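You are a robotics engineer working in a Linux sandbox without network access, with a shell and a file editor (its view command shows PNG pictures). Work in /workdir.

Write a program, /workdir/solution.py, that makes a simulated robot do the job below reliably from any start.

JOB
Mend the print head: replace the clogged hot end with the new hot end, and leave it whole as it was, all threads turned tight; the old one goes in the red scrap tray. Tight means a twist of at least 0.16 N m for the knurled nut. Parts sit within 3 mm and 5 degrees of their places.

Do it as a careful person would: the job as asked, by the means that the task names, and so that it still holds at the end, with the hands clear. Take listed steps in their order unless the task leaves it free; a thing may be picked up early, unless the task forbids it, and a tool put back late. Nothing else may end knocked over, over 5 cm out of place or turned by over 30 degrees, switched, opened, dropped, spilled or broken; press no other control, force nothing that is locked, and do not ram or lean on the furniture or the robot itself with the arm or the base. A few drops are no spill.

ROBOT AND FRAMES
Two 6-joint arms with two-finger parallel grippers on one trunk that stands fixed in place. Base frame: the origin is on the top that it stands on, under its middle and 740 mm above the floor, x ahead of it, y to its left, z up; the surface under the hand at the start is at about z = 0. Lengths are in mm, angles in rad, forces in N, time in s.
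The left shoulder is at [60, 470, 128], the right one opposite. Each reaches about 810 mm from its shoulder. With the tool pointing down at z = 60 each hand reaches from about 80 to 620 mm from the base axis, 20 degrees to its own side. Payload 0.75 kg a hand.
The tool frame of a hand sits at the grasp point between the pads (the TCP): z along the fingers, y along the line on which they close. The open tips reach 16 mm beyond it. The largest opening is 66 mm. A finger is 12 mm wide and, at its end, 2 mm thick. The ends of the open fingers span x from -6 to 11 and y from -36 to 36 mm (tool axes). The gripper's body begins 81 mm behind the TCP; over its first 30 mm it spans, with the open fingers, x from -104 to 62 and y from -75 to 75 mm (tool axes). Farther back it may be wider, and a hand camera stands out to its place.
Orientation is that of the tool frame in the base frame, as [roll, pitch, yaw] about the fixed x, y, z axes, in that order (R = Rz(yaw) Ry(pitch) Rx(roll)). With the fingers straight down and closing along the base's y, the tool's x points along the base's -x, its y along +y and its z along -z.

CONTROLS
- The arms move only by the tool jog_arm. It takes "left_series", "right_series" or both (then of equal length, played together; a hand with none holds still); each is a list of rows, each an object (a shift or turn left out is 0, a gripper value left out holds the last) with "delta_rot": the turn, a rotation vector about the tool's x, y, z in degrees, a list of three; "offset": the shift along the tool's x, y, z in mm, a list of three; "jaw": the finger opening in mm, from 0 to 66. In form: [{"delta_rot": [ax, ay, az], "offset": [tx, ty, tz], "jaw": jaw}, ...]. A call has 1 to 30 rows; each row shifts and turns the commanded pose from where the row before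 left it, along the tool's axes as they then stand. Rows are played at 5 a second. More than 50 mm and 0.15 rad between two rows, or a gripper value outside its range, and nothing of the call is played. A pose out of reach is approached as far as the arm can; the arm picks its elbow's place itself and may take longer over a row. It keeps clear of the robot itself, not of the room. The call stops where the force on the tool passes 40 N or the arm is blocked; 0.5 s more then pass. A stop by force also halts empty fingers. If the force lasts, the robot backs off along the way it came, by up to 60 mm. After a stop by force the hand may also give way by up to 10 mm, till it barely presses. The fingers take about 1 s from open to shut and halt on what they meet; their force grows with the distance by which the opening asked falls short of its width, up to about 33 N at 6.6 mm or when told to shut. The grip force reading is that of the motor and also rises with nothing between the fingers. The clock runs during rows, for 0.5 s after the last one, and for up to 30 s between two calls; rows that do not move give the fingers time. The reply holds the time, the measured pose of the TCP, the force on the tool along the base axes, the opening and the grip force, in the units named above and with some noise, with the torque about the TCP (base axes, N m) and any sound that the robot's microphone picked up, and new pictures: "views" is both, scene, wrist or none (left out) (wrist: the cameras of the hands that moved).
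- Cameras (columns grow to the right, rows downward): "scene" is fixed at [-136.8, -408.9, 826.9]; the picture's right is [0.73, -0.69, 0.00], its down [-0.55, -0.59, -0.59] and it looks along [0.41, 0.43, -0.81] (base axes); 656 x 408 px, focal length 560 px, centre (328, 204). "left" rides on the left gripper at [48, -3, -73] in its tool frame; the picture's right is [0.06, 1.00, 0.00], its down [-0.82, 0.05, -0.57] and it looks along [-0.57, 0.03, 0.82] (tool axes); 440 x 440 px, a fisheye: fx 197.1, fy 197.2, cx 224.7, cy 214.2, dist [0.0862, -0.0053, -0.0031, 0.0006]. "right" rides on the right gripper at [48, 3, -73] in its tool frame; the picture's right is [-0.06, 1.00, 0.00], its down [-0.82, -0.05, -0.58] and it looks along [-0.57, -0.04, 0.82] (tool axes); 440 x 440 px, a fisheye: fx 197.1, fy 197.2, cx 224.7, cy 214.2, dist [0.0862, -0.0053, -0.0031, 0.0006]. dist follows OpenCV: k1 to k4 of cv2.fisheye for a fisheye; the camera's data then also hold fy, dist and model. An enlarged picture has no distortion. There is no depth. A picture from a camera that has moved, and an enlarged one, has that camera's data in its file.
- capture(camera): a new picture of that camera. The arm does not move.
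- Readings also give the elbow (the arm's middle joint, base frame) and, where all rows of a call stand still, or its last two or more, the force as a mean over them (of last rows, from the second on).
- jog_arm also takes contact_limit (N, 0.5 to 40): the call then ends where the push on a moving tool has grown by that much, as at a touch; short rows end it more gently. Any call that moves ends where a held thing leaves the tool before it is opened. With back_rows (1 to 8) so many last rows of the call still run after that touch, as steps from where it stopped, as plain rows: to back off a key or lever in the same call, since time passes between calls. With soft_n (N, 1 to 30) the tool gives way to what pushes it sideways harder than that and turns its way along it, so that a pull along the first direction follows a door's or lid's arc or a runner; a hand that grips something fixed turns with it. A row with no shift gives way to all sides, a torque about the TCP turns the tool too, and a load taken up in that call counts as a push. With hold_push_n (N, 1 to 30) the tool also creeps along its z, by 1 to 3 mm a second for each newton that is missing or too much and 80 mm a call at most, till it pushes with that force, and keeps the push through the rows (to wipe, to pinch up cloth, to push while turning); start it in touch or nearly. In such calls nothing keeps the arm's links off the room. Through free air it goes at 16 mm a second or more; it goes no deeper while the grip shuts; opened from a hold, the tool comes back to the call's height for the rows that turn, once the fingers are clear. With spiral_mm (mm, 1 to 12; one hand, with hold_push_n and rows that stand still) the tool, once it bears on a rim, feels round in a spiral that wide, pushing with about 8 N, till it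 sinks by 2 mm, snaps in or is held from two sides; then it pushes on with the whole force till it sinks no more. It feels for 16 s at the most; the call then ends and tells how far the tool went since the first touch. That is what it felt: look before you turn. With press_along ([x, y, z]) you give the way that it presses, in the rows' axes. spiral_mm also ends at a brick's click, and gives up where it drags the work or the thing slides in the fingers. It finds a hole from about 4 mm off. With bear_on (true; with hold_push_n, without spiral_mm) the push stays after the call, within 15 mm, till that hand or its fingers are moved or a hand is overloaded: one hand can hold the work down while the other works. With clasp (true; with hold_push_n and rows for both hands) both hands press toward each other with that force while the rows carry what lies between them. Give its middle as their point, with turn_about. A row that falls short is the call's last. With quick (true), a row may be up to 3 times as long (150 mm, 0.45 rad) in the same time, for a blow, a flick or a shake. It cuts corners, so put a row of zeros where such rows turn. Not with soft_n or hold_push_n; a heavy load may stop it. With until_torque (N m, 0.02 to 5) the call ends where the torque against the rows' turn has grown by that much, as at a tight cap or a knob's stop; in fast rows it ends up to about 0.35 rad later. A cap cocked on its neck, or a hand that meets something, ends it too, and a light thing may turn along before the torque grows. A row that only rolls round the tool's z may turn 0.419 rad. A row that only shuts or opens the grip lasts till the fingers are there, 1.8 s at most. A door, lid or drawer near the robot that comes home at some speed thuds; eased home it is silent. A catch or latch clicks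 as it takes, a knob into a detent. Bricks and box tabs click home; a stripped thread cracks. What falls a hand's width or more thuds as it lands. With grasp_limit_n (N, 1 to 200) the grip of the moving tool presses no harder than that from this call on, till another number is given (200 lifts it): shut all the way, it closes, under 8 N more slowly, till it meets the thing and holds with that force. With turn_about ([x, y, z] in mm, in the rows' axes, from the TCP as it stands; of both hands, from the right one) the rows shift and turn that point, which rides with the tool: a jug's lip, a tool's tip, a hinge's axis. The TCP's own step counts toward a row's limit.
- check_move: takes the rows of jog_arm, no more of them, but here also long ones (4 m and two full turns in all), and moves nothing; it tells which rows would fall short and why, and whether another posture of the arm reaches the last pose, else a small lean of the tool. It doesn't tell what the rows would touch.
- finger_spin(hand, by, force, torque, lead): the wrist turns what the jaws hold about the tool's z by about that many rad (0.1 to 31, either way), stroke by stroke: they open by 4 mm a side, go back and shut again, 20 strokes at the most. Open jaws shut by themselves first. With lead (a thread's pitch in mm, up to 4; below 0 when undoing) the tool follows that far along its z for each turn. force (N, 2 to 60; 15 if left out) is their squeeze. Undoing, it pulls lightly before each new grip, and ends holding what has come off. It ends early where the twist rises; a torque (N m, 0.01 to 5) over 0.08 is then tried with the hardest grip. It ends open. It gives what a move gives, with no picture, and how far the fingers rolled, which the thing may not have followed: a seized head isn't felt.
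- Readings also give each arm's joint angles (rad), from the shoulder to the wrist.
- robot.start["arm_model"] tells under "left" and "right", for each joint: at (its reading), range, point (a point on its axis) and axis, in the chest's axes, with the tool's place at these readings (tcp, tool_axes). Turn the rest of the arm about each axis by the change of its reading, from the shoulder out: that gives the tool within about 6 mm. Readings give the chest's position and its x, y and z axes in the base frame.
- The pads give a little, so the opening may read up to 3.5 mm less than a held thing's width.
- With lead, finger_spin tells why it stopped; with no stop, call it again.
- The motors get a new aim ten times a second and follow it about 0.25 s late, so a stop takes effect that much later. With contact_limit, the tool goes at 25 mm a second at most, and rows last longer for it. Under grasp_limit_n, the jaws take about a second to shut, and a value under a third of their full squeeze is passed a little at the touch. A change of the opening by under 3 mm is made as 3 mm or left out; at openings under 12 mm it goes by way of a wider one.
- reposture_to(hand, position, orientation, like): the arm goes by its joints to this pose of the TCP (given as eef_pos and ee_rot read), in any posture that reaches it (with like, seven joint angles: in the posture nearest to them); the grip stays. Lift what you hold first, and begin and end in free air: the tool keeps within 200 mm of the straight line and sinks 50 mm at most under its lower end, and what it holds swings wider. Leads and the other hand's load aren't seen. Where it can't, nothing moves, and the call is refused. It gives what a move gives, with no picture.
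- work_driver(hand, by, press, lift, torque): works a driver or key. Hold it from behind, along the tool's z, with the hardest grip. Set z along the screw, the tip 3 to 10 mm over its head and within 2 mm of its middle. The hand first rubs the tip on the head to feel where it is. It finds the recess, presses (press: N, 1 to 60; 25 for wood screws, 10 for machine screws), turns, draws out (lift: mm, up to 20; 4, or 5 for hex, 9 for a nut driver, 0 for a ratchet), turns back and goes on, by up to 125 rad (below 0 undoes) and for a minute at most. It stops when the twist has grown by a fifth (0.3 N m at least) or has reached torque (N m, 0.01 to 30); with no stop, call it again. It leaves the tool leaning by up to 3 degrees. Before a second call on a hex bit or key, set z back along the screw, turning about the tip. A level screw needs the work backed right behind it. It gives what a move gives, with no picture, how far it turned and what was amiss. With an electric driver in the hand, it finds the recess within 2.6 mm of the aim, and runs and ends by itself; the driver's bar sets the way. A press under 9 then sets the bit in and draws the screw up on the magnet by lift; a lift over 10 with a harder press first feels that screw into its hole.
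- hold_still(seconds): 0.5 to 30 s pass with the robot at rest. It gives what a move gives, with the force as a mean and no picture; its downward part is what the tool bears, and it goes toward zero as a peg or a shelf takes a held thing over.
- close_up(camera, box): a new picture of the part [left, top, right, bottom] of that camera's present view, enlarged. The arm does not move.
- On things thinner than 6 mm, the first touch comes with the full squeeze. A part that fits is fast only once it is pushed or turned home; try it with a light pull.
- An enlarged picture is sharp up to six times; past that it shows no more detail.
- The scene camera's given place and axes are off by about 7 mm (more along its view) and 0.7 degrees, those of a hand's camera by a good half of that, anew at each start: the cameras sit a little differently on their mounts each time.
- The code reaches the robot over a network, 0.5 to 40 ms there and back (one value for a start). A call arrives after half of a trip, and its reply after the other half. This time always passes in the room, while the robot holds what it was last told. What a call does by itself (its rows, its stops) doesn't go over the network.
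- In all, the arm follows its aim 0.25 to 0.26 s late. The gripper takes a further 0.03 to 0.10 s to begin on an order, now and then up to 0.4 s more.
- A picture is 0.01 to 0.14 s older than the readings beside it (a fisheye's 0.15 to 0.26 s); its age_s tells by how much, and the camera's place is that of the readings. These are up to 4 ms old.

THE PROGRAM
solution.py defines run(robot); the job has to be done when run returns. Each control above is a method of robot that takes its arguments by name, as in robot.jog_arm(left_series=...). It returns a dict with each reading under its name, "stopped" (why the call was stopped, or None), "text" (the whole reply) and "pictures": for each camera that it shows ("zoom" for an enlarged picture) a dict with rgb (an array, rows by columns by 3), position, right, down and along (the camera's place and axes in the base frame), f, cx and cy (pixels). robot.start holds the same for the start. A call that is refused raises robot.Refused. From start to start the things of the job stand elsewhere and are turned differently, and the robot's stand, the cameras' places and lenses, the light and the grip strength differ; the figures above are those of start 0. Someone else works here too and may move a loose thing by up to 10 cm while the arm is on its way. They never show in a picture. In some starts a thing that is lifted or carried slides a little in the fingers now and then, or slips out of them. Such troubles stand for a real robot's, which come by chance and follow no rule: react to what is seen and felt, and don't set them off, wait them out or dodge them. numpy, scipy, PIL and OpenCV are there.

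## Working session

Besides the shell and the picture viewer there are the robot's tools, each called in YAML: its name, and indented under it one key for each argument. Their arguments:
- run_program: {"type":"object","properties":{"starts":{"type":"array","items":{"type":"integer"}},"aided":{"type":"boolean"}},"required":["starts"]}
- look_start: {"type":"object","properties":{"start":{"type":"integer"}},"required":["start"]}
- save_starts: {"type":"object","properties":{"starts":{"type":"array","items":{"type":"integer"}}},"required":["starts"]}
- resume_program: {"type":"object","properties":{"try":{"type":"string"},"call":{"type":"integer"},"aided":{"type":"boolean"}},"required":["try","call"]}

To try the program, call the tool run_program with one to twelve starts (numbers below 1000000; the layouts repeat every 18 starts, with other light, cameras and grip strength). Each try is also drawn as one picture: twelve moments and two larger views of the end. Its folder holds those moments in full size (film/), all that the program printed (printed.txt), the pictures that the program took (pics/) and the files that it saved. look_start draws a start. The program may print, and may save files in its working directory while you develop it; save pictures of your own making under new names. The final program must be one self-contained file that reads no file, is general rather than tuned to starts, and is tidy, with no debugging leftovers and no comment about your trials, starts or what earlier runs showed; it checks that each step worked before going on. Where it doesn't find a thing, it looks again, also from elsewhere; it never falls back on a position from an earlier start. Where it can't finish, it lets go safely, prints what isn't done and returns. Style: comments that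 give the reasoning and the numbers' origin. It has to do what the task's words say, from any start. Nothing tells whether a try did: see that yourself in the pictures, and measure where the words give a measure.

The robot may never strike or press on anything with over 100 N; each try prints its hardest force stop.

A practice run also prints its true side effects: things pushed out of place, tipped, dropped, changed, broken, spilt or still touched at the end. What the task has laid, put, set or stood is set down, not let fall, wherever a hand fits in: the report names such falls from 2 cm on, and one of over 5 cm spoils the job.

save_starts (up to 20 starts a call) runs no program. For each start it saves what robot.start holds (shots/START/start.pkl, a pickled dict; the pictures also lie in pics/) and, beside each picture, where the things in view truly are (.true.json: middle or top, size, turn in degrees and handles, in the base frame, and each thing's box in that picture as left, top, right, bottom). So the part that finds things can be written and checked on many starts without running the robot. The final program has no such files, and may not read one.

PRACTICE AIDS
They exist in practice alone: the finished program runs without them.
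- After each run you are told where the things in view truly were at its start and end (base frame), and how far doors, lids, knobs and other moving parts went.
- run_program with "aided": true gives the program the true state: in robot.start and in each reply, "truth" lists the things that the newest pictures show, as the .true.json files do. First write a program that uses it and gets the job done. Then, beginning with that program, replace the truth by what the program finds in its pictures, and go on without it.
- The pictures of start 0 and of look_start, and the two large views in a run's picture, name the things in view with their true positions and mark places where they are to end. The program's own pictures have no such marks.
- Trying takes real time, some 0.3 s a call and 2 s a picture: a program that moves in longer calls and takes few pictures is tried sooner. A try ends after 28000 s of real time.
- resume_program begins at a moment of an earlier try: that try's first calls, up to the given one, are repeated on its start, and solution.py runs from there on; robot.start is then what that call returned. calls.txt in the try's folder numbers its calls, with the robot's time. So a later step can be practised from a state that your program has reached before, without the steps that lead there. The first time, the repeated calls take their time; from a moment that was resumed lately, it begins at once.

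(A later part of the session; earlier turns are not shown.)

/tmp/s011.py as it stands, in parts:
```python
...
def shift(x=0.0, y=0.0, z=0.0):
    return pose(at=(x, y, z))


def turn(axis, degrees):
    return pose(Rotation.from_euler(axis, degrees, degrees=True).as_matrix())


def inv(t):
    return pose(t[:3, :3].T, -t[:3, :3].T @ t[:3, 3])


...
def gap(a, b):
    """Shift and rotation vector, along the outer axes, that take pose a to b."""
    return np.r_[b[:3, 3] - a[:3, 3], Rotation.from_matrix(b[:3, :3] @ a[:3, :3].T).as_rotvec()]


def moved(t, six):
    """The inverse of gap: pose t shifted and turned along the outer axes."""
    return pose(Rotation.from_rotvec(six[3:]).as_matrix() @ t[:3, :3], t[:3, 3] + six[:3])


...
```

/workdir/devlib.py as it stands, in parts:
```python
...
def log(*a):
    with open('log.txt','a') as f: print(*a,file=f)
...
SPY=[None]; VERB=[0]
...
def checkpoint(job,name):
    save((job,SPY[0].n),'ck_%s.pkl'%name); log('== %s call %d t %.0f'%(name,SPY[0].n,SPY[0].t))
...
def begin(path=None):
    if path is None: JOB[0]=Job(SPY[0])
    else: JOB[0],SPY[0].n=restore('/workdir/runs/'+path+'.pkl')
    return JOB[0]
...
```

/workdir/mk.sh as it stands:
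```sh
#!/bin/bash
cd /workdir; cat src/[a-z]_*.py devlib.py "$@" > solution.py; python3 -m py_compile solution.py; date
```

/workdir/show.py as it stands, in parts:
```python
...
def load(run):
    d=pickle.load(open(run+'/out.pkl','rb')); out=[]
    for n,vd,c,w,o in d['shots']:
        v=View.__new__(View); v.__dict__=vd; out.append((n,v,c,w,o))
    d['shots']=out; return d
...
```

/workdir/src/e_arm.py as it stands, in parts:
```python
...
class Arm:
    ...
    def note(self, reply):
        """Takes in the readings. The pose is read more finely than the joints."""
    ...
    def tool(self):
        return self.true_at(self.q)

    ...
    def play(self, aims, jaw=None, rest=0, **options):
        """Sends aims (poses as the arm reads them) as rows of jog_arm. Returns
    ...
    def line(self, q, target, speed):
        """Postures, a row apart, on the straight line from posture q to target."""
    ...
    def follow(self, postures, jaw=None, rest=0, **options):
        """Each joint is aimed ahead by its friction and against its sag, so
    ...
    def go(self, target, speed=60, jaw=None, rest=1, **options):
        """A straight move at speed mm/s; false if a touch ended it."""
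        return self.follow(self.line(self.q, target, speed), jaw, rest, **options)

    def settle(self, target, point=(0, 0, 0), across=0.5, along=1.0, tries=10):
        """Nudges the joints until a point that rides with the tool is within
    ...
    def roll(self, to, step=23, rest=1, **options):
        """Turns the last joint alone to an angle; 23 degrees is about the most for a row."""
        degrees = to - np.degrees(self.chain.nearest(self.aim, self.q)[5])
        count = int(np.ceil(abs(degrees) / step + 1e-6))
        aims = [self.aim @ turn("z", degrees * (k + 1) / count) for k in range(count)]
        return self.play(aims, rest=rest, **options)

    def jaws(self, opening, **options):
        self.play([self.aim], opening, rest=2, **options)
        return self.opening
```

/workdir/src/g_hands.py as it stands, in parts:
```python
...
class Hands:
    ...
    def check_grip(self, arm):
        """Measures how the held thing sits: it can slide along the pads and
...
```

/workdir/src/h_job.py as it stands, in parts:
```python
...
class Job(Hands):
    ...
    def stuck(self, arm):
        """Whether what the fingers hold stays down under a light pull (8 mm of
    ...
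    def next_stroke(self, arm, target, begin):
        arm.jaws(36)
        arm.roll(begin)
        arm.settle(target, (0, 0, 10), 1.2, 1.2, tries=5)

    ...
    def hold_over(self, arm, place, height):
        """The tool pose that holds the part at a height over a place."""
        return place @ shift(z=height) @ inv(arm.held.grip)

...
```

View /workdir/v/a.png

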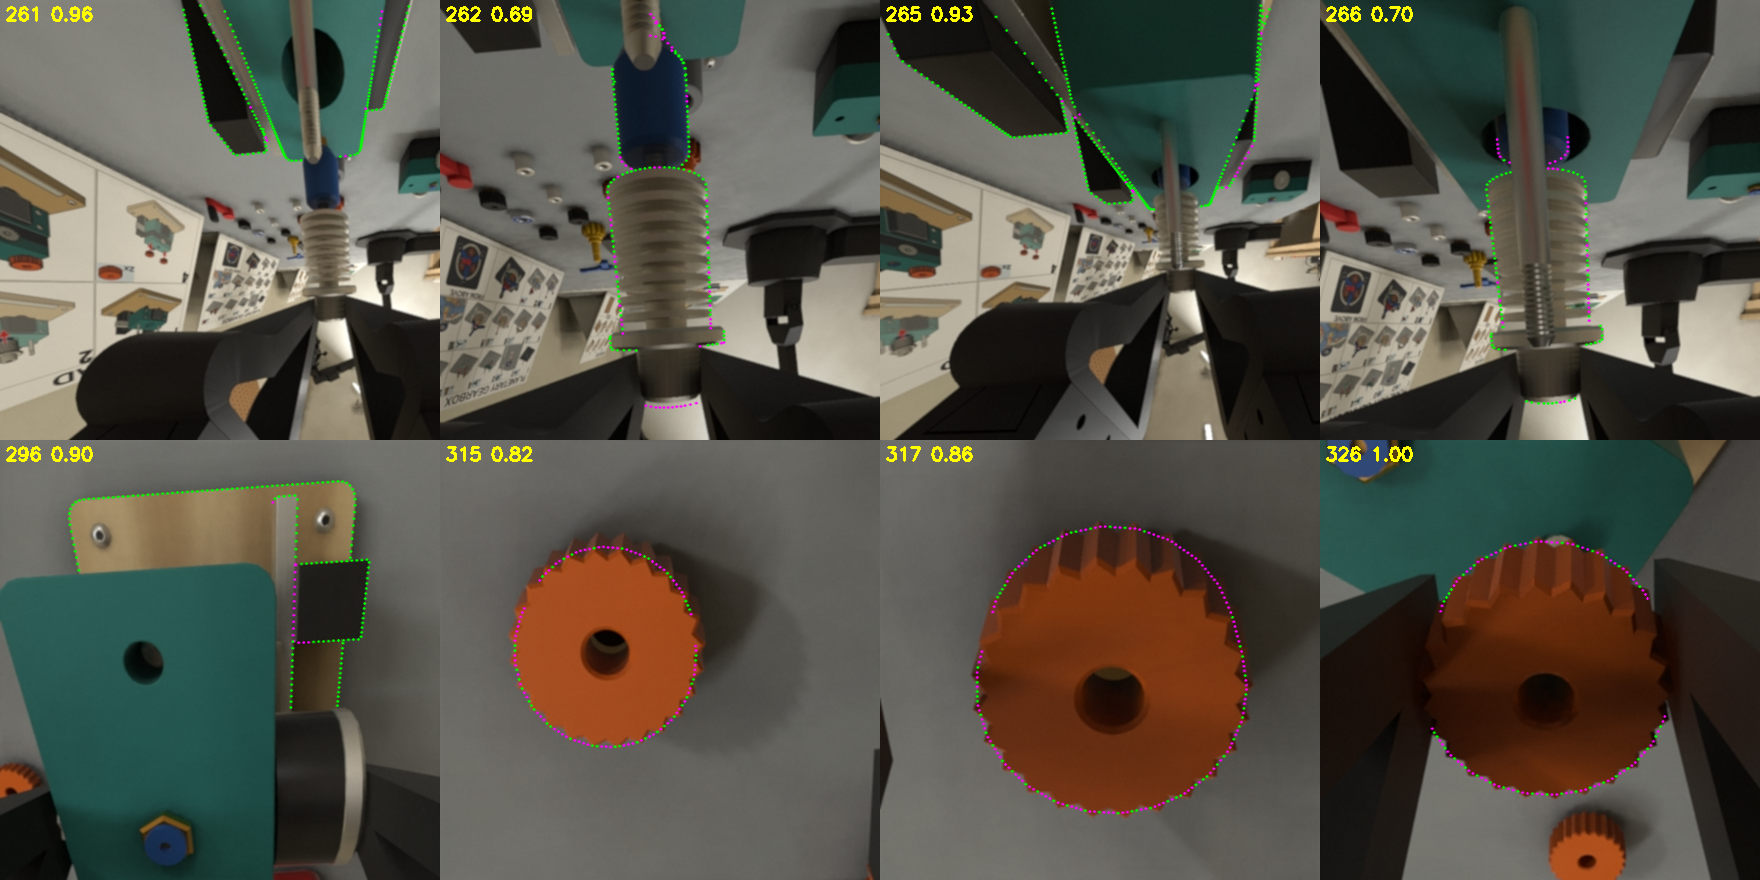

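```bash
cd /workdir && cat > exp.py <<'E'
def run2(robot):
    j=begin('020_start6/ck_over'); b=bench=j.bench; VERB[0]=1; arm=j.right; self=j; nut=arm.held
    seat=j.seat
    def st(tag):
        p=inv(seat)@arm.tool@nut.grip
        log(tag,SPY[0].n,'t%.0f'%SPY[0].t,'nut',(arm.tool@nut.grip)[:3,3]-seat[:3,3],'q6 %.0f'%np.degrees(arm.q[5]),'F',arm.force,'T %.3f'%(arm.torque@arm.tool[:3,2]),'w',arm.opening,arm.reply['right_grip_force'])
    st('over')
    for h in (6,4,2):
        arm.go(j.hold_over(arm,seat,h),speed=25); st('down%d'%h)
    arm.jaws(0,grasp_limit_n=20); st('light')
    for a in (-50,50,150):
        arm.roll(a); st('roll')
    log('stuck',j.stuck(arm)); st('after pull')
    checkpoint(j,'stroke1')
    target=j.hold_over(arm,seat,4.3)
    for k in range(9):
        j.next_stroke(arm,target,-150); 
        arm.jaws(0,grasp_limit_n=20); st('grip')
        r=arm.roll(150,until_torque=0.15); st('stroke %d %s'%(k+2,r))
        if r: break
        target=shift(z=-j.LEAD)@target
    checkpoint(j,'rundown')
    log(arm.reply['text'])
E
./mk.sh exp.py
```

```text
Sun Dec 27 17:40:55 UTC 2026
```

resume_program:
  try: "020_start6"
  call: 338
  aided: true

```text
start 6: the program ran to its end; ended at 612 s after 53 calls; force stops 0; side effects: hd nut is still touched; picture: runs/021_start6/film.png
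truly, at the start (base frame, mm): new hot end middle [142.0, -53.0, 12.0], turned -134.0 degrees; extruder middle [248.0, -90.0, 94.0], turned -90.0 degrees; knurled nut middle [241.0, -62.0, 116.0], turned -90.0 degrees; knurled nut middle [241.0, -118.0, 116.0], turned -90.0 degrees; scrap top [256.0, -265.0, 4.0], turned -87.0 degrees; sun gear middle [365.0, 365.0, 24.0], turned -72.0 degrees; gearbox base middle [299.0, 490.0, 32.0], turned -90.0 degrees; thumb nut middle [430.0, 362.0, 8.0], turned -90.0 degrees; gearbox leaflet middle [625.0, 490.0, 133.0], turned -90.0 degrees; brass bush middle [304.0, 361.0, 11.0], turned -76.0 degrees; thumb nut middle [366.0, 300.0, 8.0], turned -90.0 degrees; large bearing middle [438.0, 300.0, 4.0], turned -83.0 degrees; red scrap tray middle [256.0, -265.0, 16.0], turned -87.0 degrees; brass bush middle [303.0, 300.0, 11.0], turned -109.0 degrees; large bearing middle [235.0, 365.0, 4.0], turned -97.0 degrees; top bridge middle [435.0, 680.0, 4.0], turned -70.0 degrees
truly, at the end (base frame, mm): extruder middle [248.0, -90.0, 94.0], turned -90.0 degrees; knurled nut middle [129.0, -198.0, 8.0], turned 142.0 degrees; knurled nut middle [241.0, -118.0, 116.0], turned 129.0 degrees; clogged hot end middle [250.0, -265.0, 16.0], turned -159.0 degrees; scrap top [257.0, -265.0, 4.0], turned -87.0 degrees; red scrap tray middle [257.0, -265.0, 16.0], turned -87.0 degrees; planet gear middle [234.0, 171.0, 11.0], turned -72.0 degrees; spacer middle [303.0, 168.0, 6.0], turned -99.0 degrees; sun gear middle [365.0, 365.0, 24.0], turned -72.0 degrees; brass bush middle [304.0, 361.0, 11.0], turned -76.0 degrees; thumb nut middle [430.0, 362.0, 8.0], turned -90.0 degrees; gearbox base middle [299.0, 490.0, 32.0], turned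 -90.0 degrees; spacer middle [372.0, 167.0, 6.0], turned -101.0 degrees; thumb nut middle [366.0, 300.0, 8.0], turned -90.0 degrees; brass bush middle [303.0, 300.0, 11.0], turned -109.0 degrees; large bearing middle [235.0, 365.0, 4.0], turned -97.0 degrees
```

```bash
cd /workdir; cat runs/021_start6/log.txt | grep -v "^left\|^chest" | cut -c1-400
```

```text
over 338 t517 nut [ 0.44  0.05 11.02] q6 -150 F [ 0.2 -2.  -3.7] T 0.007 w 23.5 33.4
  339 touch-go True miss [ 0.6  0.3 -0.9  0.1 -0.1  0.1] F [1.  1.1 3.4]
down6 339 t518 nut [0.65 0.38 5.14] q6 -150 F [1.  1.1 3.4] T 0.054 w 23.5 32.9
  340 touch-go True miss [ 0.6 -0.2 -0.3  0.  -0.1  0.1] F [ 0.5 -2.9  1.9]
down4 340 t519 nut [ 0.67 -0.2   3.67] q6 -150 F [ 0.5 -2.9  1.9] T -0.116 w 23.5 32.8
  341 touch-go True miss [ 0.7 -0.3  1.6 -0.   0.1 -0. ] F [-0.7 -1.8  7.2]
down2 341 t520 nut [ 0.65 -0.28  3.62] q6 -150 F [-0.7 -1.8  7.2] T -0.059 w 23.5 33.4
light 342 t521 nut [ 0.65 -0.28  3.62] q6 -150 F [ 0.9 -2.2  7.1] T -0.058 w 23.7 20.1
roll 343 t523 nut [ 0.1  -0.94  3.17] q6 -51 F [ 1.4 -0.9  2.5] T -0.085 w 23.7 20.7
roll 344 t525 nut [-0.68 -0.12  2.58] q6 49 F [2.5 2.8 6.9] T -0.118 w 23.7 20.3
roll 345 t527 nut [0.1  0.42 2.26] q6 149 F [1.2 0.6 4.3] T -0.132 w 23.7 20.5
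stuck True
after pull 347 t528 nut [0.09 0.13 2.26] q6 149 F [1.2 0.1 4.9] T -0.032 w 23.7 20.7
== stroke1 call 347 t 528
  351 settle True 2 [-0.7 -0.8 -0.2]
grip 352 t537 nut [-0.19 -0.56  5.66] q6 -150 F [-1.1 -2.6 -3.5] T -0.006 w 23.7 17.2
stroke 2 False 353 t541 nut [ 0.29 -0.61  5.85] q6 149 F [-1.1 -4.3 -0.3] T -0.120 w 23.8 17.5
  357 settle True 2 [-0.4  0.  -0.6]
grip 358 t549 nut [-0.22 -0.72  1.85] q6 -150 F [ 1.3 -0.1  2.4] T -0.111 w 23.7 17.3
stroke 3 False 359 t552 nut [ 0.14 -0.41  1.35] q6 149 F [ 1.3 -0.6  0.5] T -0.113 w 23.8 17.3
  364 settle True 3 [ 0.2 -0.8  0.7]
grip 365 t561 nut [-0.77 -1.19  3.84] q6 -150 F [ 3.5  4.7 -0.6] T -0.067 w 23.7 18.8
stroke 4 False 366 t565 nut [ 0.44 -0.85  4.2 ] q6 149 F [ 1.   2.9 -0.1] T -0.149 w 23.8 18.5
  370 settle True 2 [-0.2  1.1  1. ]
grip 371 t573 nut [-0.49 -1.01  2.07] q6 -150 F [1.3 1.2 6.2] T -0.028 w 23.7 19.2
stroke 5 False 372 t577 nut [ 0.25 -0.86  1.5 ] q6 149 F [ 1.1 -2.   3.8] T -0.087 w 23.8 18.9
  378 settle True 4 [ 0.1 -0.4  0.7]
grip 379 t586 nut [ 0.11 -0.59  2.39] q6 -150 F [-2.  -6.2  0. ] T -0.074 w 23.7 18.8
stroke 6 False 380 t590 nut [ 0.18 -0.3   2.35] q6 149 F [-0.6 -2.7  1.6] T -0.139 w 23.8 19.0
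  384 settle True 2 [-0.4  0.6 -0.3]
grip 385 t598 nut [ 0.26 -0.56  0.07] q6 -150 F [1.7 1.2 4.8] T 0.080 w 23.7 18.6
stroke 7 False 386 t602 nut [ 0.35  0.01 -0.88] q6 149 F [2.5 2.8 3. ] T -0.152 w 23.7 19.0
  389 settle True 1 [-1.   0.2 -0.8]
grip 390 t610 nut [ 0.84 -0.02 -0.36] q6 -150 F [ 0.6  0.5 -0.2] T 0.013 w 23.7 19.1
   STOP 391 stopped in row 5 (right hand): the torque grew by the amount asked; the commanded pose is now the measured one
stroke 8 True 391 t612 nut [ 0.02 -0.62 -0.17] q6 -63 F [0.1 1.8 0.9] T 0.204 w 23.9 19.4
== rundown call 391 t 612
time: 612.0
right_eef_pos: [238.3, -112.8, 124.6]
right_ee_rot: [3.133, -0.007, -0.925]
right_force: [0.1, 1.8, 0.9]
right_wrist_torque: [-0.09, -0.1, -0.2]
right_gripper_width: 23.9
right_grip_force: 19.4
right_joint angles: [1.108, 0.187, 0.0, 1.679, -0.003, 1.286, -1.108]
right_elbow: [111.0, -367.9, 411.9]
right joints allow a turn about the tool's z of: [4.189, -1.92]
stopped in row 5 (right hand): the torque grew by the amount asked; the commanded pose is now the measured one
```

```bash
cd /workdir && cat > exp.py <<'E'
def run2(robot):
    j=begin('021_start6/ck_rundown'); b=bench=j.bench; arm=j.right; self=j; nut=arm.held
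    def st(tag):
        r=robot.capture(camera='right')
        t=[t for t in r['truth'] if 'knurled' in t['name']]
        t=max(t,key=lambda t:t['middle'][2])
        log(tag,SPY[0].n,'q6 %.1f'%np.degrees(arm.q[5]),'T %.3f'%(arm.torque@arm.tool[:3,2]),'w',arm.opening,arm.reply['right_grip_force'],{k:v for k,v in t.items() if k not in('name','box','size')})
    def by(d,rest=2): arm.play([arm.aim@turn('z',d)],rest=rest)
    st('start')
    arm.jaws(36); st('open')
    arm.jaws(0,grasp_limit_n=200); st('shut')
    for k in range(8): by(-3); st('back')
    for k in range(26): by(4); st('fwd')
    for k in range(16): by(-4); st('back')
E
./mk.sh exp.py
```

```text
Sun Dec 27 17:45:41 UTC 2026
```

resume_program:
  try: "021_start6"
  call: 391
  aided: true

```text
start 6: the program ran to its end; ended at 612 s after 1 calls; force stops 0; side effects: hd nut is still touched; picture: runs/022_start6/film.png
truly, at the start (base frame, mm): new hot end middle [142.0, -53.0, 12.0], turned -134.0 degrees; extruder middle [248.0, -90.0, 94.0], turned -90.0 degrees; knurled nut middle [241.0, -62.0, 116.0], turned -90.0 degrees; knurled nut middle [241.0, -118.0, 116.0], turned -90.0 degrees; scrap top [256.0, -265.0, 4.0], turned -87.0 degrees; sun gear middle [365.0, 365.0, 24.0], turned -72.0 degrees; gearbox base middle [299.0, 490.0, 32.0], turned -90.0 degrees; thumb nut middle [430.0, 362.0, 8.0], turned -90.0 degrees; gearbox leaflet middle [625.0, 490.0, 133.0], turned -90.0 degrees; brass bush middle [304.0, 361.0, 11.0], turned -76.0 degrees; thumb nut middle [366.0, 300.0, 8.0], turned -90.0 degrees; large bearing middle [438.0, 300.0, 4.0], turned -83.0 degrees; red scrap tray middle [256.0, -265.0, 16.0], turned -87.0 degrees; brass bush middle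 [303.0, 300.0, 11.0], turned -109.0 degrees; large bearing middle [235.0, 365.0, 4.0], turned -97.0 degrees; top bridge middle [435.0, 680.0, 4.0], turned -70.0 degrees
truly, at the end (base frame, mm): extruder middle [248.0, -90.0, 94.0], turned -90.0 degrees; knurled nut middle [129.0, -198.0, 8.0], turned 142.0 degrees; knurled nut middle [241.0, -118.0, 116.0], turned 129.0 degrees; clogged hot end middle [250.0, -265.0, 16.0], turned -159.0 degrees; scrap top [257.0, -265.0, 4.0], turned -87.0 degrees; red scrap tray middle [257.0, -265.0, 16.0], turned -87.0 degrees; planet gear middle [234.0, 171.0, 11.0], turned -72.0 degrees; spacer middle [303.0, 168.0, 6.0], turned -99.0 degrees; sun gear middle [365.0, 365.0, 24.0], turned -72.0 degrees; brass bush middle [304.0, 361.0, 11.0], turned -76.0 degrees; thumb nut middle [430.0, 362.0, 8.0], turned -90.0 degrees; gearbox base middle [299.0, 490.0, 32.0], turned -90.0 degrees; spacer middle [372.0, 167.0, 6.0], turned -101.0 degrees; thumb nut middle [366.0, 300.0, 8.0], turned -90.0 degrees; brass bush middle [303.0, 300.0, 11.0], turned -109.0 degrees; large bearing middle [235.0, 365.0, 4.0], turned -97.0 degrees
CRASH KeyError('middle')
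```

```bash
cd /workdir; cat runs/022_start6/log.txt | cut -c1-200
```

```text
Traceback (most recent call last):
  File "solution.py", line 1546, in run
    try: run2(robot)
         ~~~~^^^^^^^
  File "solution.py", line 1558, in run2
    st('start')
    ~~^^^^^^^^^
  File "solution.py", line 1555, in st
    t=max(t,key=lambda t:t['middle'][2])
  File "solution.py", line 1555, in <lambda>
    t=max(t,key=lambda t:t['middle'][2])
                         ~^^^^^^^^^^
KeyError: 'middle'

== crash call 392 t 612
```

```bash
cd /workdir && python3 -c "
import json,glob
f=sorted(glob.glob('shots/6/pics/*right.true.json'))[0]; d=json.load(open(f)); d=d if isinstance(d,list) else list(d.values())[0]
print([t for t in d if 'knurled' in t['name']])"; sed -i "s/t=max(t,key=lambda t:t\['middle'\]\[2\])/t=max(t,key=lambda t:[v for k,v in t.items() if isinstance(v,list) and len(v)==3][0][2]) if t else {}/" exp.py; ./mk.sh exp.py
```

```text
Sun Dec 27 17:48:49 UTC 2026Traceback (most recent call last):
  File "<string>", line 4, in <module>
    print([t for t in d if 'knurled' in t['name']])
                      ^
TypeError: 'float' object is not iterable
```

resume_program:
  try: "021_start6"
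  call: 391
  aided: true

```text
start 6: the program ran to its end; ended at 669 s after 94 calls; force stops 0; side effects: hd nut is still touched; picture: runs/023_start6/film.png
truly, at the start (base frame, mm): new hot end middle [142.0, -53.0, 12.0], turned -134.0 degrees; extruder middle [248.0, -90.0, 94.0], turned -90.0 degrees; knurled nut middle [241.0, -62.0, 116.0], turned -90.0 degrees; knurled nut middle [241.0, -118.0, 116.0], turned -90.0 degrees; scrap top [256.0, -265.0, 4.0], turned -87.0 degrees; sun gear middle [365.0, 365.0, 24.0], turned -72.0 degrees; gearbox base middle [299.0, 490.0, 32.0], turned -90.0 degrees; thumb nut middle [430.0, 362.0, 8.0], turned -90.0 degrees; gearbox leaflet middle [625.0, 490.0, 133.0], turned -90.0 degrees; brass bush middle [304.0, 361.0, 11.0], turned -76.0 degrees; thumb nut middle [366.0, 300.0, 8.0], turned -90.0 degrees; large bearing middle [438.0, 300.0, 4.0], turned -83.0 degrees; red scrap tray middle [256.0, -265.0, 16.0], turned -87.0 degrees; brass bush middle [303.0, 300.0, 11.0], turned -109.0 degrees; large bearing middle [235.0, 365.0, 4.0], turned -97.0 degrees; top bridge middle [435.0, 680.0, 4.0], turned -70.0 degrees
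truly, at the end (base frame, mm): extruder middle [248.0, -90.0, 94.0], turned -90.0 degrees; knurled nut middle [129.0, -198.0, 8.0], turned 142.0 degrees; knurled nut middle [241.0, -118.0, 116.0], turned 126.0 degrees; clogged hot end middle [250.0, -265.0, 16.0], turned -159.0 degrees; scrap top [257.0, -265.0, 4.0], turned -87.0 degrees; red scrap tray middle [257.0, -265.0, 16.0], turned -87.0 degrees; sun gear middle [365.0, 365.0, 24.0], turned -72.0 degrees; planet gear middle [234.0, 171.0, 11.0], turned -72.0 degrees; spacer middle [303.0, 168.0, 6.0], turned -99.0 degrees; brass bush middle [304.0, 361.0, 11.0], turned -76.0 degrees; thumb nut middle [430.0, 362.0, 8.0], turned -90.0 degrees; gearbox base middle [299.0, 490.0, 32.0], turned -90.0 degrees; thumb nut middle [366.0, 300.0, 8.0], turned -90.0 degrees; spacer middle [372.0, 167.0, 6.0], turned -101.0 degrees; brass bush middle [303.0, 300.0, 11.0], turned -109.0 degrees; large bearing middle [235.0, 365.0, 4.0], turned -97.0 degrees
CRASH Dropped('the knurled nut slipped out of the fingers')
```

```bash
cd /workdir; cat runs/023_start6/log.txt | cut -c1-160
```

```text
start 392 q6 -63.4 T 0.204 w 23.9 19.4 {'centre': [241.0, -118.0, 116.0], 'yaw': 129.0, 'tilt': 0, 'foot_top_z': [109.0, 124.0]}
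open 394 q6 -63.8 T 0.058 w 35.8 0.0 {'centre': [241.0, -118.0, 116.0], 'yaw': 129.0, 'tilt': 0, 'foot_top_z': [109.0, 124.0]}
shut 396 q6 -64.1 T 0.034 w 23.5 33.0 {'centre': [241.0, -118.0, 116.0], 'yaw': 129.0, 'tilt': 0, 'foot_top_z': [109.0, 124.0]}
back 398 q6 -66.4 T 0.225 w 23.5 32.9 {'centre': [241.0, -118.0, 116.0], 'yaw': 132.0, 'tilt': 0, 'foot_top_z': [109.0, 124.0]}
back 400 q6 -69.8 T 0.165 w 23.5 32.9 {'centre': [241.0, -118.0, 116.0], 'yaw': 135.0, 'tilt': 0, 'foot_top_z': [109.0, 124.0]}
back 402 q6 -72.8 T 0.167 w 23.5 32.9 {'centre': [241.0, -118.0, 116.0], 'yaw': 138.0, 'tilt': 0, 'foot_top_z': [109.0, 124.0]}
back 404 q6 -75.7 T 0.146 w 23.5 33.1 {'centre': [241.0, -118.0, 116.0], 'yaw': 141.0, 'tilt': 0, 'foot_top_z': [109.0, 124.0]}
back 406 q6 -78.9 T 0.146 w 23.5 32.9 {'centre': [241.0, -118.0, 116.0], 'yaw': 144.0, 'tilt': 0, 'foot_top_z': [109.0, 124.0]}
back 408 q6 -82.0 T 0.116 w 23.5 32.9 {'centre': [241.0, -118.0, 116.0], 'yaw': 147.0, 'tilt': 0, 'foot_top_z': [109.0, 124.0]}
back 410 q6 -84.9 T 0.091 w 23.5 33.1 {'centre': [241.0, -118.0, 116.0], 'yaw': 150.0, 'tilt': 0, 'foot_top_z': [109.0, 124.0]}
back 412 q6 -87.6 T 0.123 w 23.5 32.8 {'centre': [241.0, -118.0, 116.0], 'yaw': 153.0, 'tilt': 0, 'foot_top_z': [109.0, 124.0]}
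fwd 414 q6 -85.1 T -0.150 w 23.5 32.9 {'centre': [241.0, -118.0, 116.0], 'yaw': 150.0, 'tilt': 0, 'foot_top_z': [109.0, 124.0]}
fwd 416 q6 -80.9 T -0.178 w 23.5 33.5 {'centre': [241.0, -118.0, 116.0], 'yaw': 146.0, 'tilt': 0, 'foot_top_z': [109.0, 124.0]}
fwd 418 q6 -77.1 T -0.188 w 23.5 33.0 {'centre': [241.0, -118.0, 116.0], 'yaw': 142.0, 'tilt': 0, 'foot_top_z': [109.0, 124.0]}
fwd 420 q6 -72.8 T -0.187 w 23.5 32.7 {'centre': [241.0, -118.0, 116.0], 'yaw': 138.0, 'tilt': 0, 'foot_top_z': [109.0, 124.0]}
fwd 422 q6 -69.0 T -0.239 w 23.5 32.6 {'centre': [241.0, -118.0, 116.0], 'yaw': 134.0, 'tilt': 0, 'foot_top_z': [109.0, 124.0]}
fwd 424 q6 -65.0 T -0.278 w 23.5 33.1 {'centre': [241.0, -118.0, 116.0], 'yaw': 130.0, 'tilt': 0, 'foot_top_z': [109.0, 124.0]}
fwd 426 q6 -61.0 T -0.271 w 23.5 33.0 {'centre': [241.0, -118.0, 116.0], 'yaw': 127.0, 'tilt': 0, 'foot_top_z': [109.0, 124.0]}
fwd 428 q6 -57.1 T -0.320 w 23.5 33.0 {'centre': [241.0, -118.0, 116.0], 'yaw': 123.0, 'tilt': 0, 'foot_top_z': [109.0, 124.0]}
fwd 430 q6 -53.2 T -0.330 w 23.5 33.0 {'centre': [241.0, -118.0, 116.0], 'yaw': 121.0, 'tilt': 0, 'foot_top_z': [109.0, 124.0]}
fwd 432 q6 -49.3 T -0.338 w 23.5 32.7 {'centre': [241.0, -118.0, 116.0], 'yaw': 118.0, 'tilt': 0, 'foot_top_z': [109.0, 124.0]}
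fwd 434 q6 -45.5 T -0.348 w 23.5 32.9 {'centre': [241.0, -118.0, 116.0], 'yaw': 116.0, 'tilt': 0, 'foot_top_z': [109.0, 124.0]}
fwd 436 q6 -41.4 T -0.386 w 23.4 33.1 {'centre': [241.0, -118.0, 116.0], 'yaw': 114.0, 'tilt': 0, 'foot_top_z': [109.0, 124.0]}
fwd 438 q6 -37.3 T -0.289 w 23.4 33.0 {'centre': [241.0, -118.0, 116.0], 'yaw': 113.0, 'tilt': 0, 'foot_top_z': [109.0, 124.0]}
fwd 440 q6 -33.1 T -0.314 w 23.4 33.2 {'centre': [241.0, -118.0, 116.0], 'yaw': 113.0, 'tilt': 0, 'foot_top_z': [109.0, 124.0]}
fwd 442 q6 -29.3 T -0.290 w 23.7 33.3 {'centre': [241.0, -118.0, 116.0], 'yaw': 112.0, 'tilt': 0, 'foot_top_z': [109.0, 124.0]}
fwd 444 q6 -25.1 T -0.351 w 23.7 32.8 {'centre': [241.0, -118.0, 116.0], 'yaw': 112.0, 'tilt': 0, 'foot_top_z': [109.0, 124.0]}
fwd 446 q6 -21.1 T -0.519 w 23.7 32.8 {'centre': [241.0, -118.0, 116.0], 'yaw': 111.0, 'tilt': 0, 'foot_top_z': [109.0, 124.0]}
fwd 448 q6 -17.0 T -0.383 w 23.7 33.8 {'centre': [241.0, -118.0, 116.0], 'yaw': 111.0, 'tilt': 0, 'foot_top_z': [109.0, 124.0]}
fwd 450 q6 -13.2 T -0.302 w 23.5 33.2 {'centre': [241.0, -118.0, 116.0], 'yaw': 110.0, 'tilt': 0, 'foot_top_z': [109.0, 124.0]}
fwd 452 q6 -9.1 T -0.352 w 23.3 32.8 {'centre': [241.0, -118.0, 116.0], 'yaw': 110.0, 'tilt': 0, 'foot_top_z': [109.0, 124.0]}
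fwd 454 q6 -5.3 T -0.393 w 23.3 33.1 {'centre': [241.0, -118.0, 116.0], 'yaw': 109.0, 'tilt': 0, 'foot_top_z': [109.0, 124.0]}
fwd 456 q6 -1.1 T -0.253 w 23.0 33.2 {'centre': [241.0, -118.0, 116.0], 'yaw': 109.0, 'tilt': 0, 'foot_top_z': [109.0, 124.0]}
fwd 458 q6 3.0 T -0.255 w 22.8 32.7 {'centre': [241.0, -118.0, 116.0], 'yaw': 109.0, 'tilt': 0, 'foot_top_z': [109.0, 124.0]}
fwd 460 q6 6.7 T -0.320 w 22.4 33.1 {'centre': [241.0, -118.0, 116.0], 'yaw': 108.0, 'tilt': 0, 'foot_top_z': [109.0, 124.0]}
fwd 462 q6 11.0 T -0.273 w 22.1 32.6 {'centre': [241.0, -118.0, 116.0], 'yaw': 108.0, 'tilt': 0, 'foot_top_z': [109.0, 124.0]}
fwd 464 q6 15.1 T -0.317 w 22.4 32.9 {'centre': [241.0, -118.0, 116.0], 'yaw': 108.0, 'tilt': 0, 'foot_top_z': [109.0, 124.0]}
back 466 q6 12.2 T 0.434 w 22.2 32.8 {'centre': [241.0, -118.0, 116.0], 'yaw': 108.0, 'tilt': 0, 'foot_top_z': [109.0, 124.0]}
back 468 q6 8.3 T 0.265 w 21.8 33.1 {'centre': [241.0, -118.0, 116.0], 'yaw': 109.0, 'tilt': 0, 'foot_top_z': [109.0, 124.0]}
back 470 q6 4.5 T 0.332 w 21.6 33.5 {'centre': [241.0, -118.0, 116.0], 'yaw': 109.0, 'tilt': 0, 'foot_top_z': [109.0, 124.0]}
back 472 q6 0.3 T 0.384 w 21.3 32.8 {'centre': [241.0, -118.0, 116.0], 'yaw': 110.0, 'tilt': 0, 'foot_top_z': [109.0, 124.0]}
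back 474 q6 -3.6 T 0.343 w 21.3 33.0 {'centre': [241.0, -118.0, 116.0], 'yaw': 113.0, 'tilt': 0, 'foot_top_z': [109.0, 124.0]}
back 476 q6 -7.6 T 0.355 w 21.3 33.2 {'centre': [241.0, -118.0, 116.0], 'yaw': 116.0, 'tilt': 0, 'foot_top_z': [109.0, 124.0]}
back 478 q6 -11.6 T 0.230 w 21.1 33.0 {'centre': [241.0, -118.0, 116.0], 'yaw': 120.0, 'tilt': 0, 'foot_top_z': [109.0, 124.0]}
back 480 q6 -15.8 T 0.186 w 20.5 33.3 {'centre': [241.0, -118.0, 116.0], 'yaw': 120.0, 'tilt': 0, 'foot_top_z': [109.0, 124.0]}
back 482 q6 -19.4 T 0.256 w 20.2 32.8 {'centre': [241.0, -118.0, 116.0], 'yaw': 121.0, 'tilt': 0, 'foot_top_z': [109.0, 124.0]}
back 484 q6 -23.8 T 0.213 w 20.0 33.4 {'centre': [241.0, -118.0, 116.0], 'yaw': 124.0, 'tilt': 0, 'foot_top_z': [109.0, 124.0]}
Traceback (most recent call last):
  File "solution.py", line 1546, in run
    try: run2(robot)
         ~~~~^^^^^^^
  File "solution.py", line 1563, in run2
    for k in range(16): by(-4); st('back')
                        ~~^^^^
  File "solution.py", line 1557, in by
    def by(d,rest=2): arm.play([arm.aim@turn('z',d)],rest=rest)
                      ~~~~~~~~^^^^^^^^^^^^^^^^^^^^^^^^^^^^^^^^^
  File "solution.py", line 697, in play
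    raise Dropped("the %s slipped out of the fingers" % self.held.name)
<run_path>.Dropped: the knurled nut slipped out of the fingers

== crash call 485 t 668
```

```bash
cd /workdir
cat > exp.py <<'E'
def run2(robot):
    j=begin('020_start6/ck_over'); b=bench=j.bench; arm=j.right; self=j; nut=arm.held
    seat=j.seat
    def pos(): return (arm.tool@nut.grip)[:3,3]-seat[:3,3]
    for d in ((0,0,3),(0,0,-3),(2,0,0),(-2,0,0),(0,2,0),(0,-2,0)):
        p0=pos(); arm.follow(arm.line(arm.q,shift(*d)@arm.tool,60)); L=[pos()-p0]
        for k in range(3): arm.note(robot.hold_still(seconds=0.5)); L.append(pos()-p0)
        log(d,*L)
    for off in ((1.2,0),(0,-1.2),(-2,0),(0,2),(3,0)):
        arm.roll(-140)
        s=shift(*off)@seat
        tg=j.hold_over(arm,s,9); tg=moved(tg,gap(tg,arm.tool)*[0,0,0,0,0,1])
        tg=shift(*(s[:3,3]+[0,0,9]-(tg@nut.grip)[:3,3]))@tg
        ok=arm.settle(tg,nut.grip[:3,3],0.3,1.5); L=[ok,pos()]
        arm.go(shift(z=-8)@tg,speed=25,rest=2); L+=[pos(),arm.force]
        r=arm.roll(80,until_torque=0.12); L+=[r,pos()]
        st=j.stuck(arm); L.append(st)
        log(off,SPY[0].n,*L)
        if st:
            arm.roll(-165)
            if j.stuck(arm): log('still stuck'); break
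        arm.go(shift(z=6)@arm.tool); j.check_grip(arm)
E
./mk.sh exp.py
```

```text
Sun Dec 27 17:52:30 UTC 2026
```

resume_program:
  try: "020_start6"
  call: 338
  aided: true

```text
start 6: the program ran to its end; ended at 576 s after 53 calls; force stops 0; side effects: hd nut is still touched; picture: runs/024_start6/film.png
truly, at the start (base frame, mm): new hot end middle [142.0, -53.0, 12.0], turned -134.0 degrees; extruder middle [248.0, -90.0, 94.0], turned -90.0 degrees; knurled nut middle [241.0, -62.0, 116.0], turned -90.0 degrees; knurled nut middle [241.0, -118.0, 116.0], turned -90.0 degrees; scrap top [256.0, -265.0, 4.0], turned -87.0 degrees; sun gear middle [365.0, 365.0, 24.0], turned -72.0 degrees; gearbox base middle [299.0, 490.0, 32.0], turned -90.0 degrees; thumb nut middle [430.0, 362.0, 8.0], turned -90.0 degrees; gearbox leaflet middle [625.0, 490.0, 133.0], turned -90.0 degrees; brass bush middle [304.0, 361.0, 11.0], turned -76.0 degrees; thumb nut middle [366.0, 300.0, 8.0], turned -90.0 degrees; large bearing middle [438.0, 300.0, 4.0], turned -83.0 degrees; red scrap tray middle [256.0, -265.0, 16.0], turned -87.0 degrees; brass bush middle [303.0, 300.0, 11.0], turned -109.0 degrees; large bearing middle [235.0, 365.0, 4.0], turned -97.0 degrees; top bridge middle [435.0, 680.0, 4.0], turned -70.0 degrees
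truly, at the end (base frame, mm): extruder middle [248.0, -90.0, 94.0], turned -90.0 degrees; knurled nut middle [129.0, -198.0, 8.0], turned 142.0 degrees; knurled nut middle [241.0, -118.0, 121.0], turned 170.0 degrees; clogged hot end middle [250.0, -265.0, 16.0], turned -159.0 degrees; red scrap tray middle [257.0, -265.0, 16.0], turned -87.0 degrees; planet gear middle [234.0, 171.0, 11.0], turned -72.0 degrees; spacer middle [303.0, 168.0, 6.0], turned -99.0 degrees; sun gear middle [365.0, 365.0, 24.0], turned -72.0 degrees; brass bush middle [304.0, 361.0, 11.0], turned -76.0 degrees; thumb nut middle [430.0, 362.0, 8.0], turned -90.0 degrees; gearbox base middle [299.0, 490.0, 32.0], turned -90.0 degrees; spacer middle [372.0, 167.0, 6.0], turned -101.0 degrees; thumb nut middle [366.0, 300.0, 8.0], turned -90.0 degrees; brass bush middle [303.0, 300.0, 11.0], turned -109.0 degrees; large bearing middle [235.0, 365.0, 4.0], turned -97.0 degrees; print head leaflet middle [588.0, -23.0, 133.0], turned -90.0 degrees
```

```bash
cd /workdir; cat runs/024_start6/log.txt | cut -c1-260
```

```text
(0, 0, 3) [-0.21 -0.02  0.98] [-0.06  0.2   1.49] [-0.14  0.29  2.06] [-0.03  0.54  2.41]
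(0, 0, -3) [ 0.52  0.38 -3.43] [ 0.28  0.09 -3.91] [-0.   -0.   -4.29] [-0.04 -0.12 -4.55]
(2, 0, 0) [ 1.19  0.72 -1.08] [ 1.85  0.53 -0.88] [ 1.95  0.62 -0.78] [ 2.04  0.69 -0.7 ]
(-2, 0, 0) [-0.43  0.18 -0.28] [-0.64  0.06 -0.35] [-0.73 -0.18 -0.54] [-0.82 -0.25 -0.53]
(0, 2, 0) [ 0.13  0.36 -0.9 ] [ 0.2   0.71 -0.78] [ 0.33  0.89 -0.68] [ 0.32  0.97 -0.42]
(0, -2, 0) [-0.27 -1.83 -2.08] [-0.36 -1.83 -2.12] [-0.39 -1.89 -2.11] [-0.42 -1.92 -2.09]
(1.2, 0) 369 True [ 1.09 -0.22  9.16] [1.26 0.11 3.53] [ 0.6  2.  10.4] False [-1.11  0.37  2.21] True
  373 grip 1.00 n112 [-0.9  0.  -1.9  0.   0.3 -0. ]
  384 settle False 10 [ 0.7 -0.3  0.2]
(0, -1.2) 388 False [ 0.68 -1.52  9.24] [ 0.3  -0.46  3.81] [ 0.6  0.5 10.9] False [0.16 0.07 2.48] True
still stuck
```

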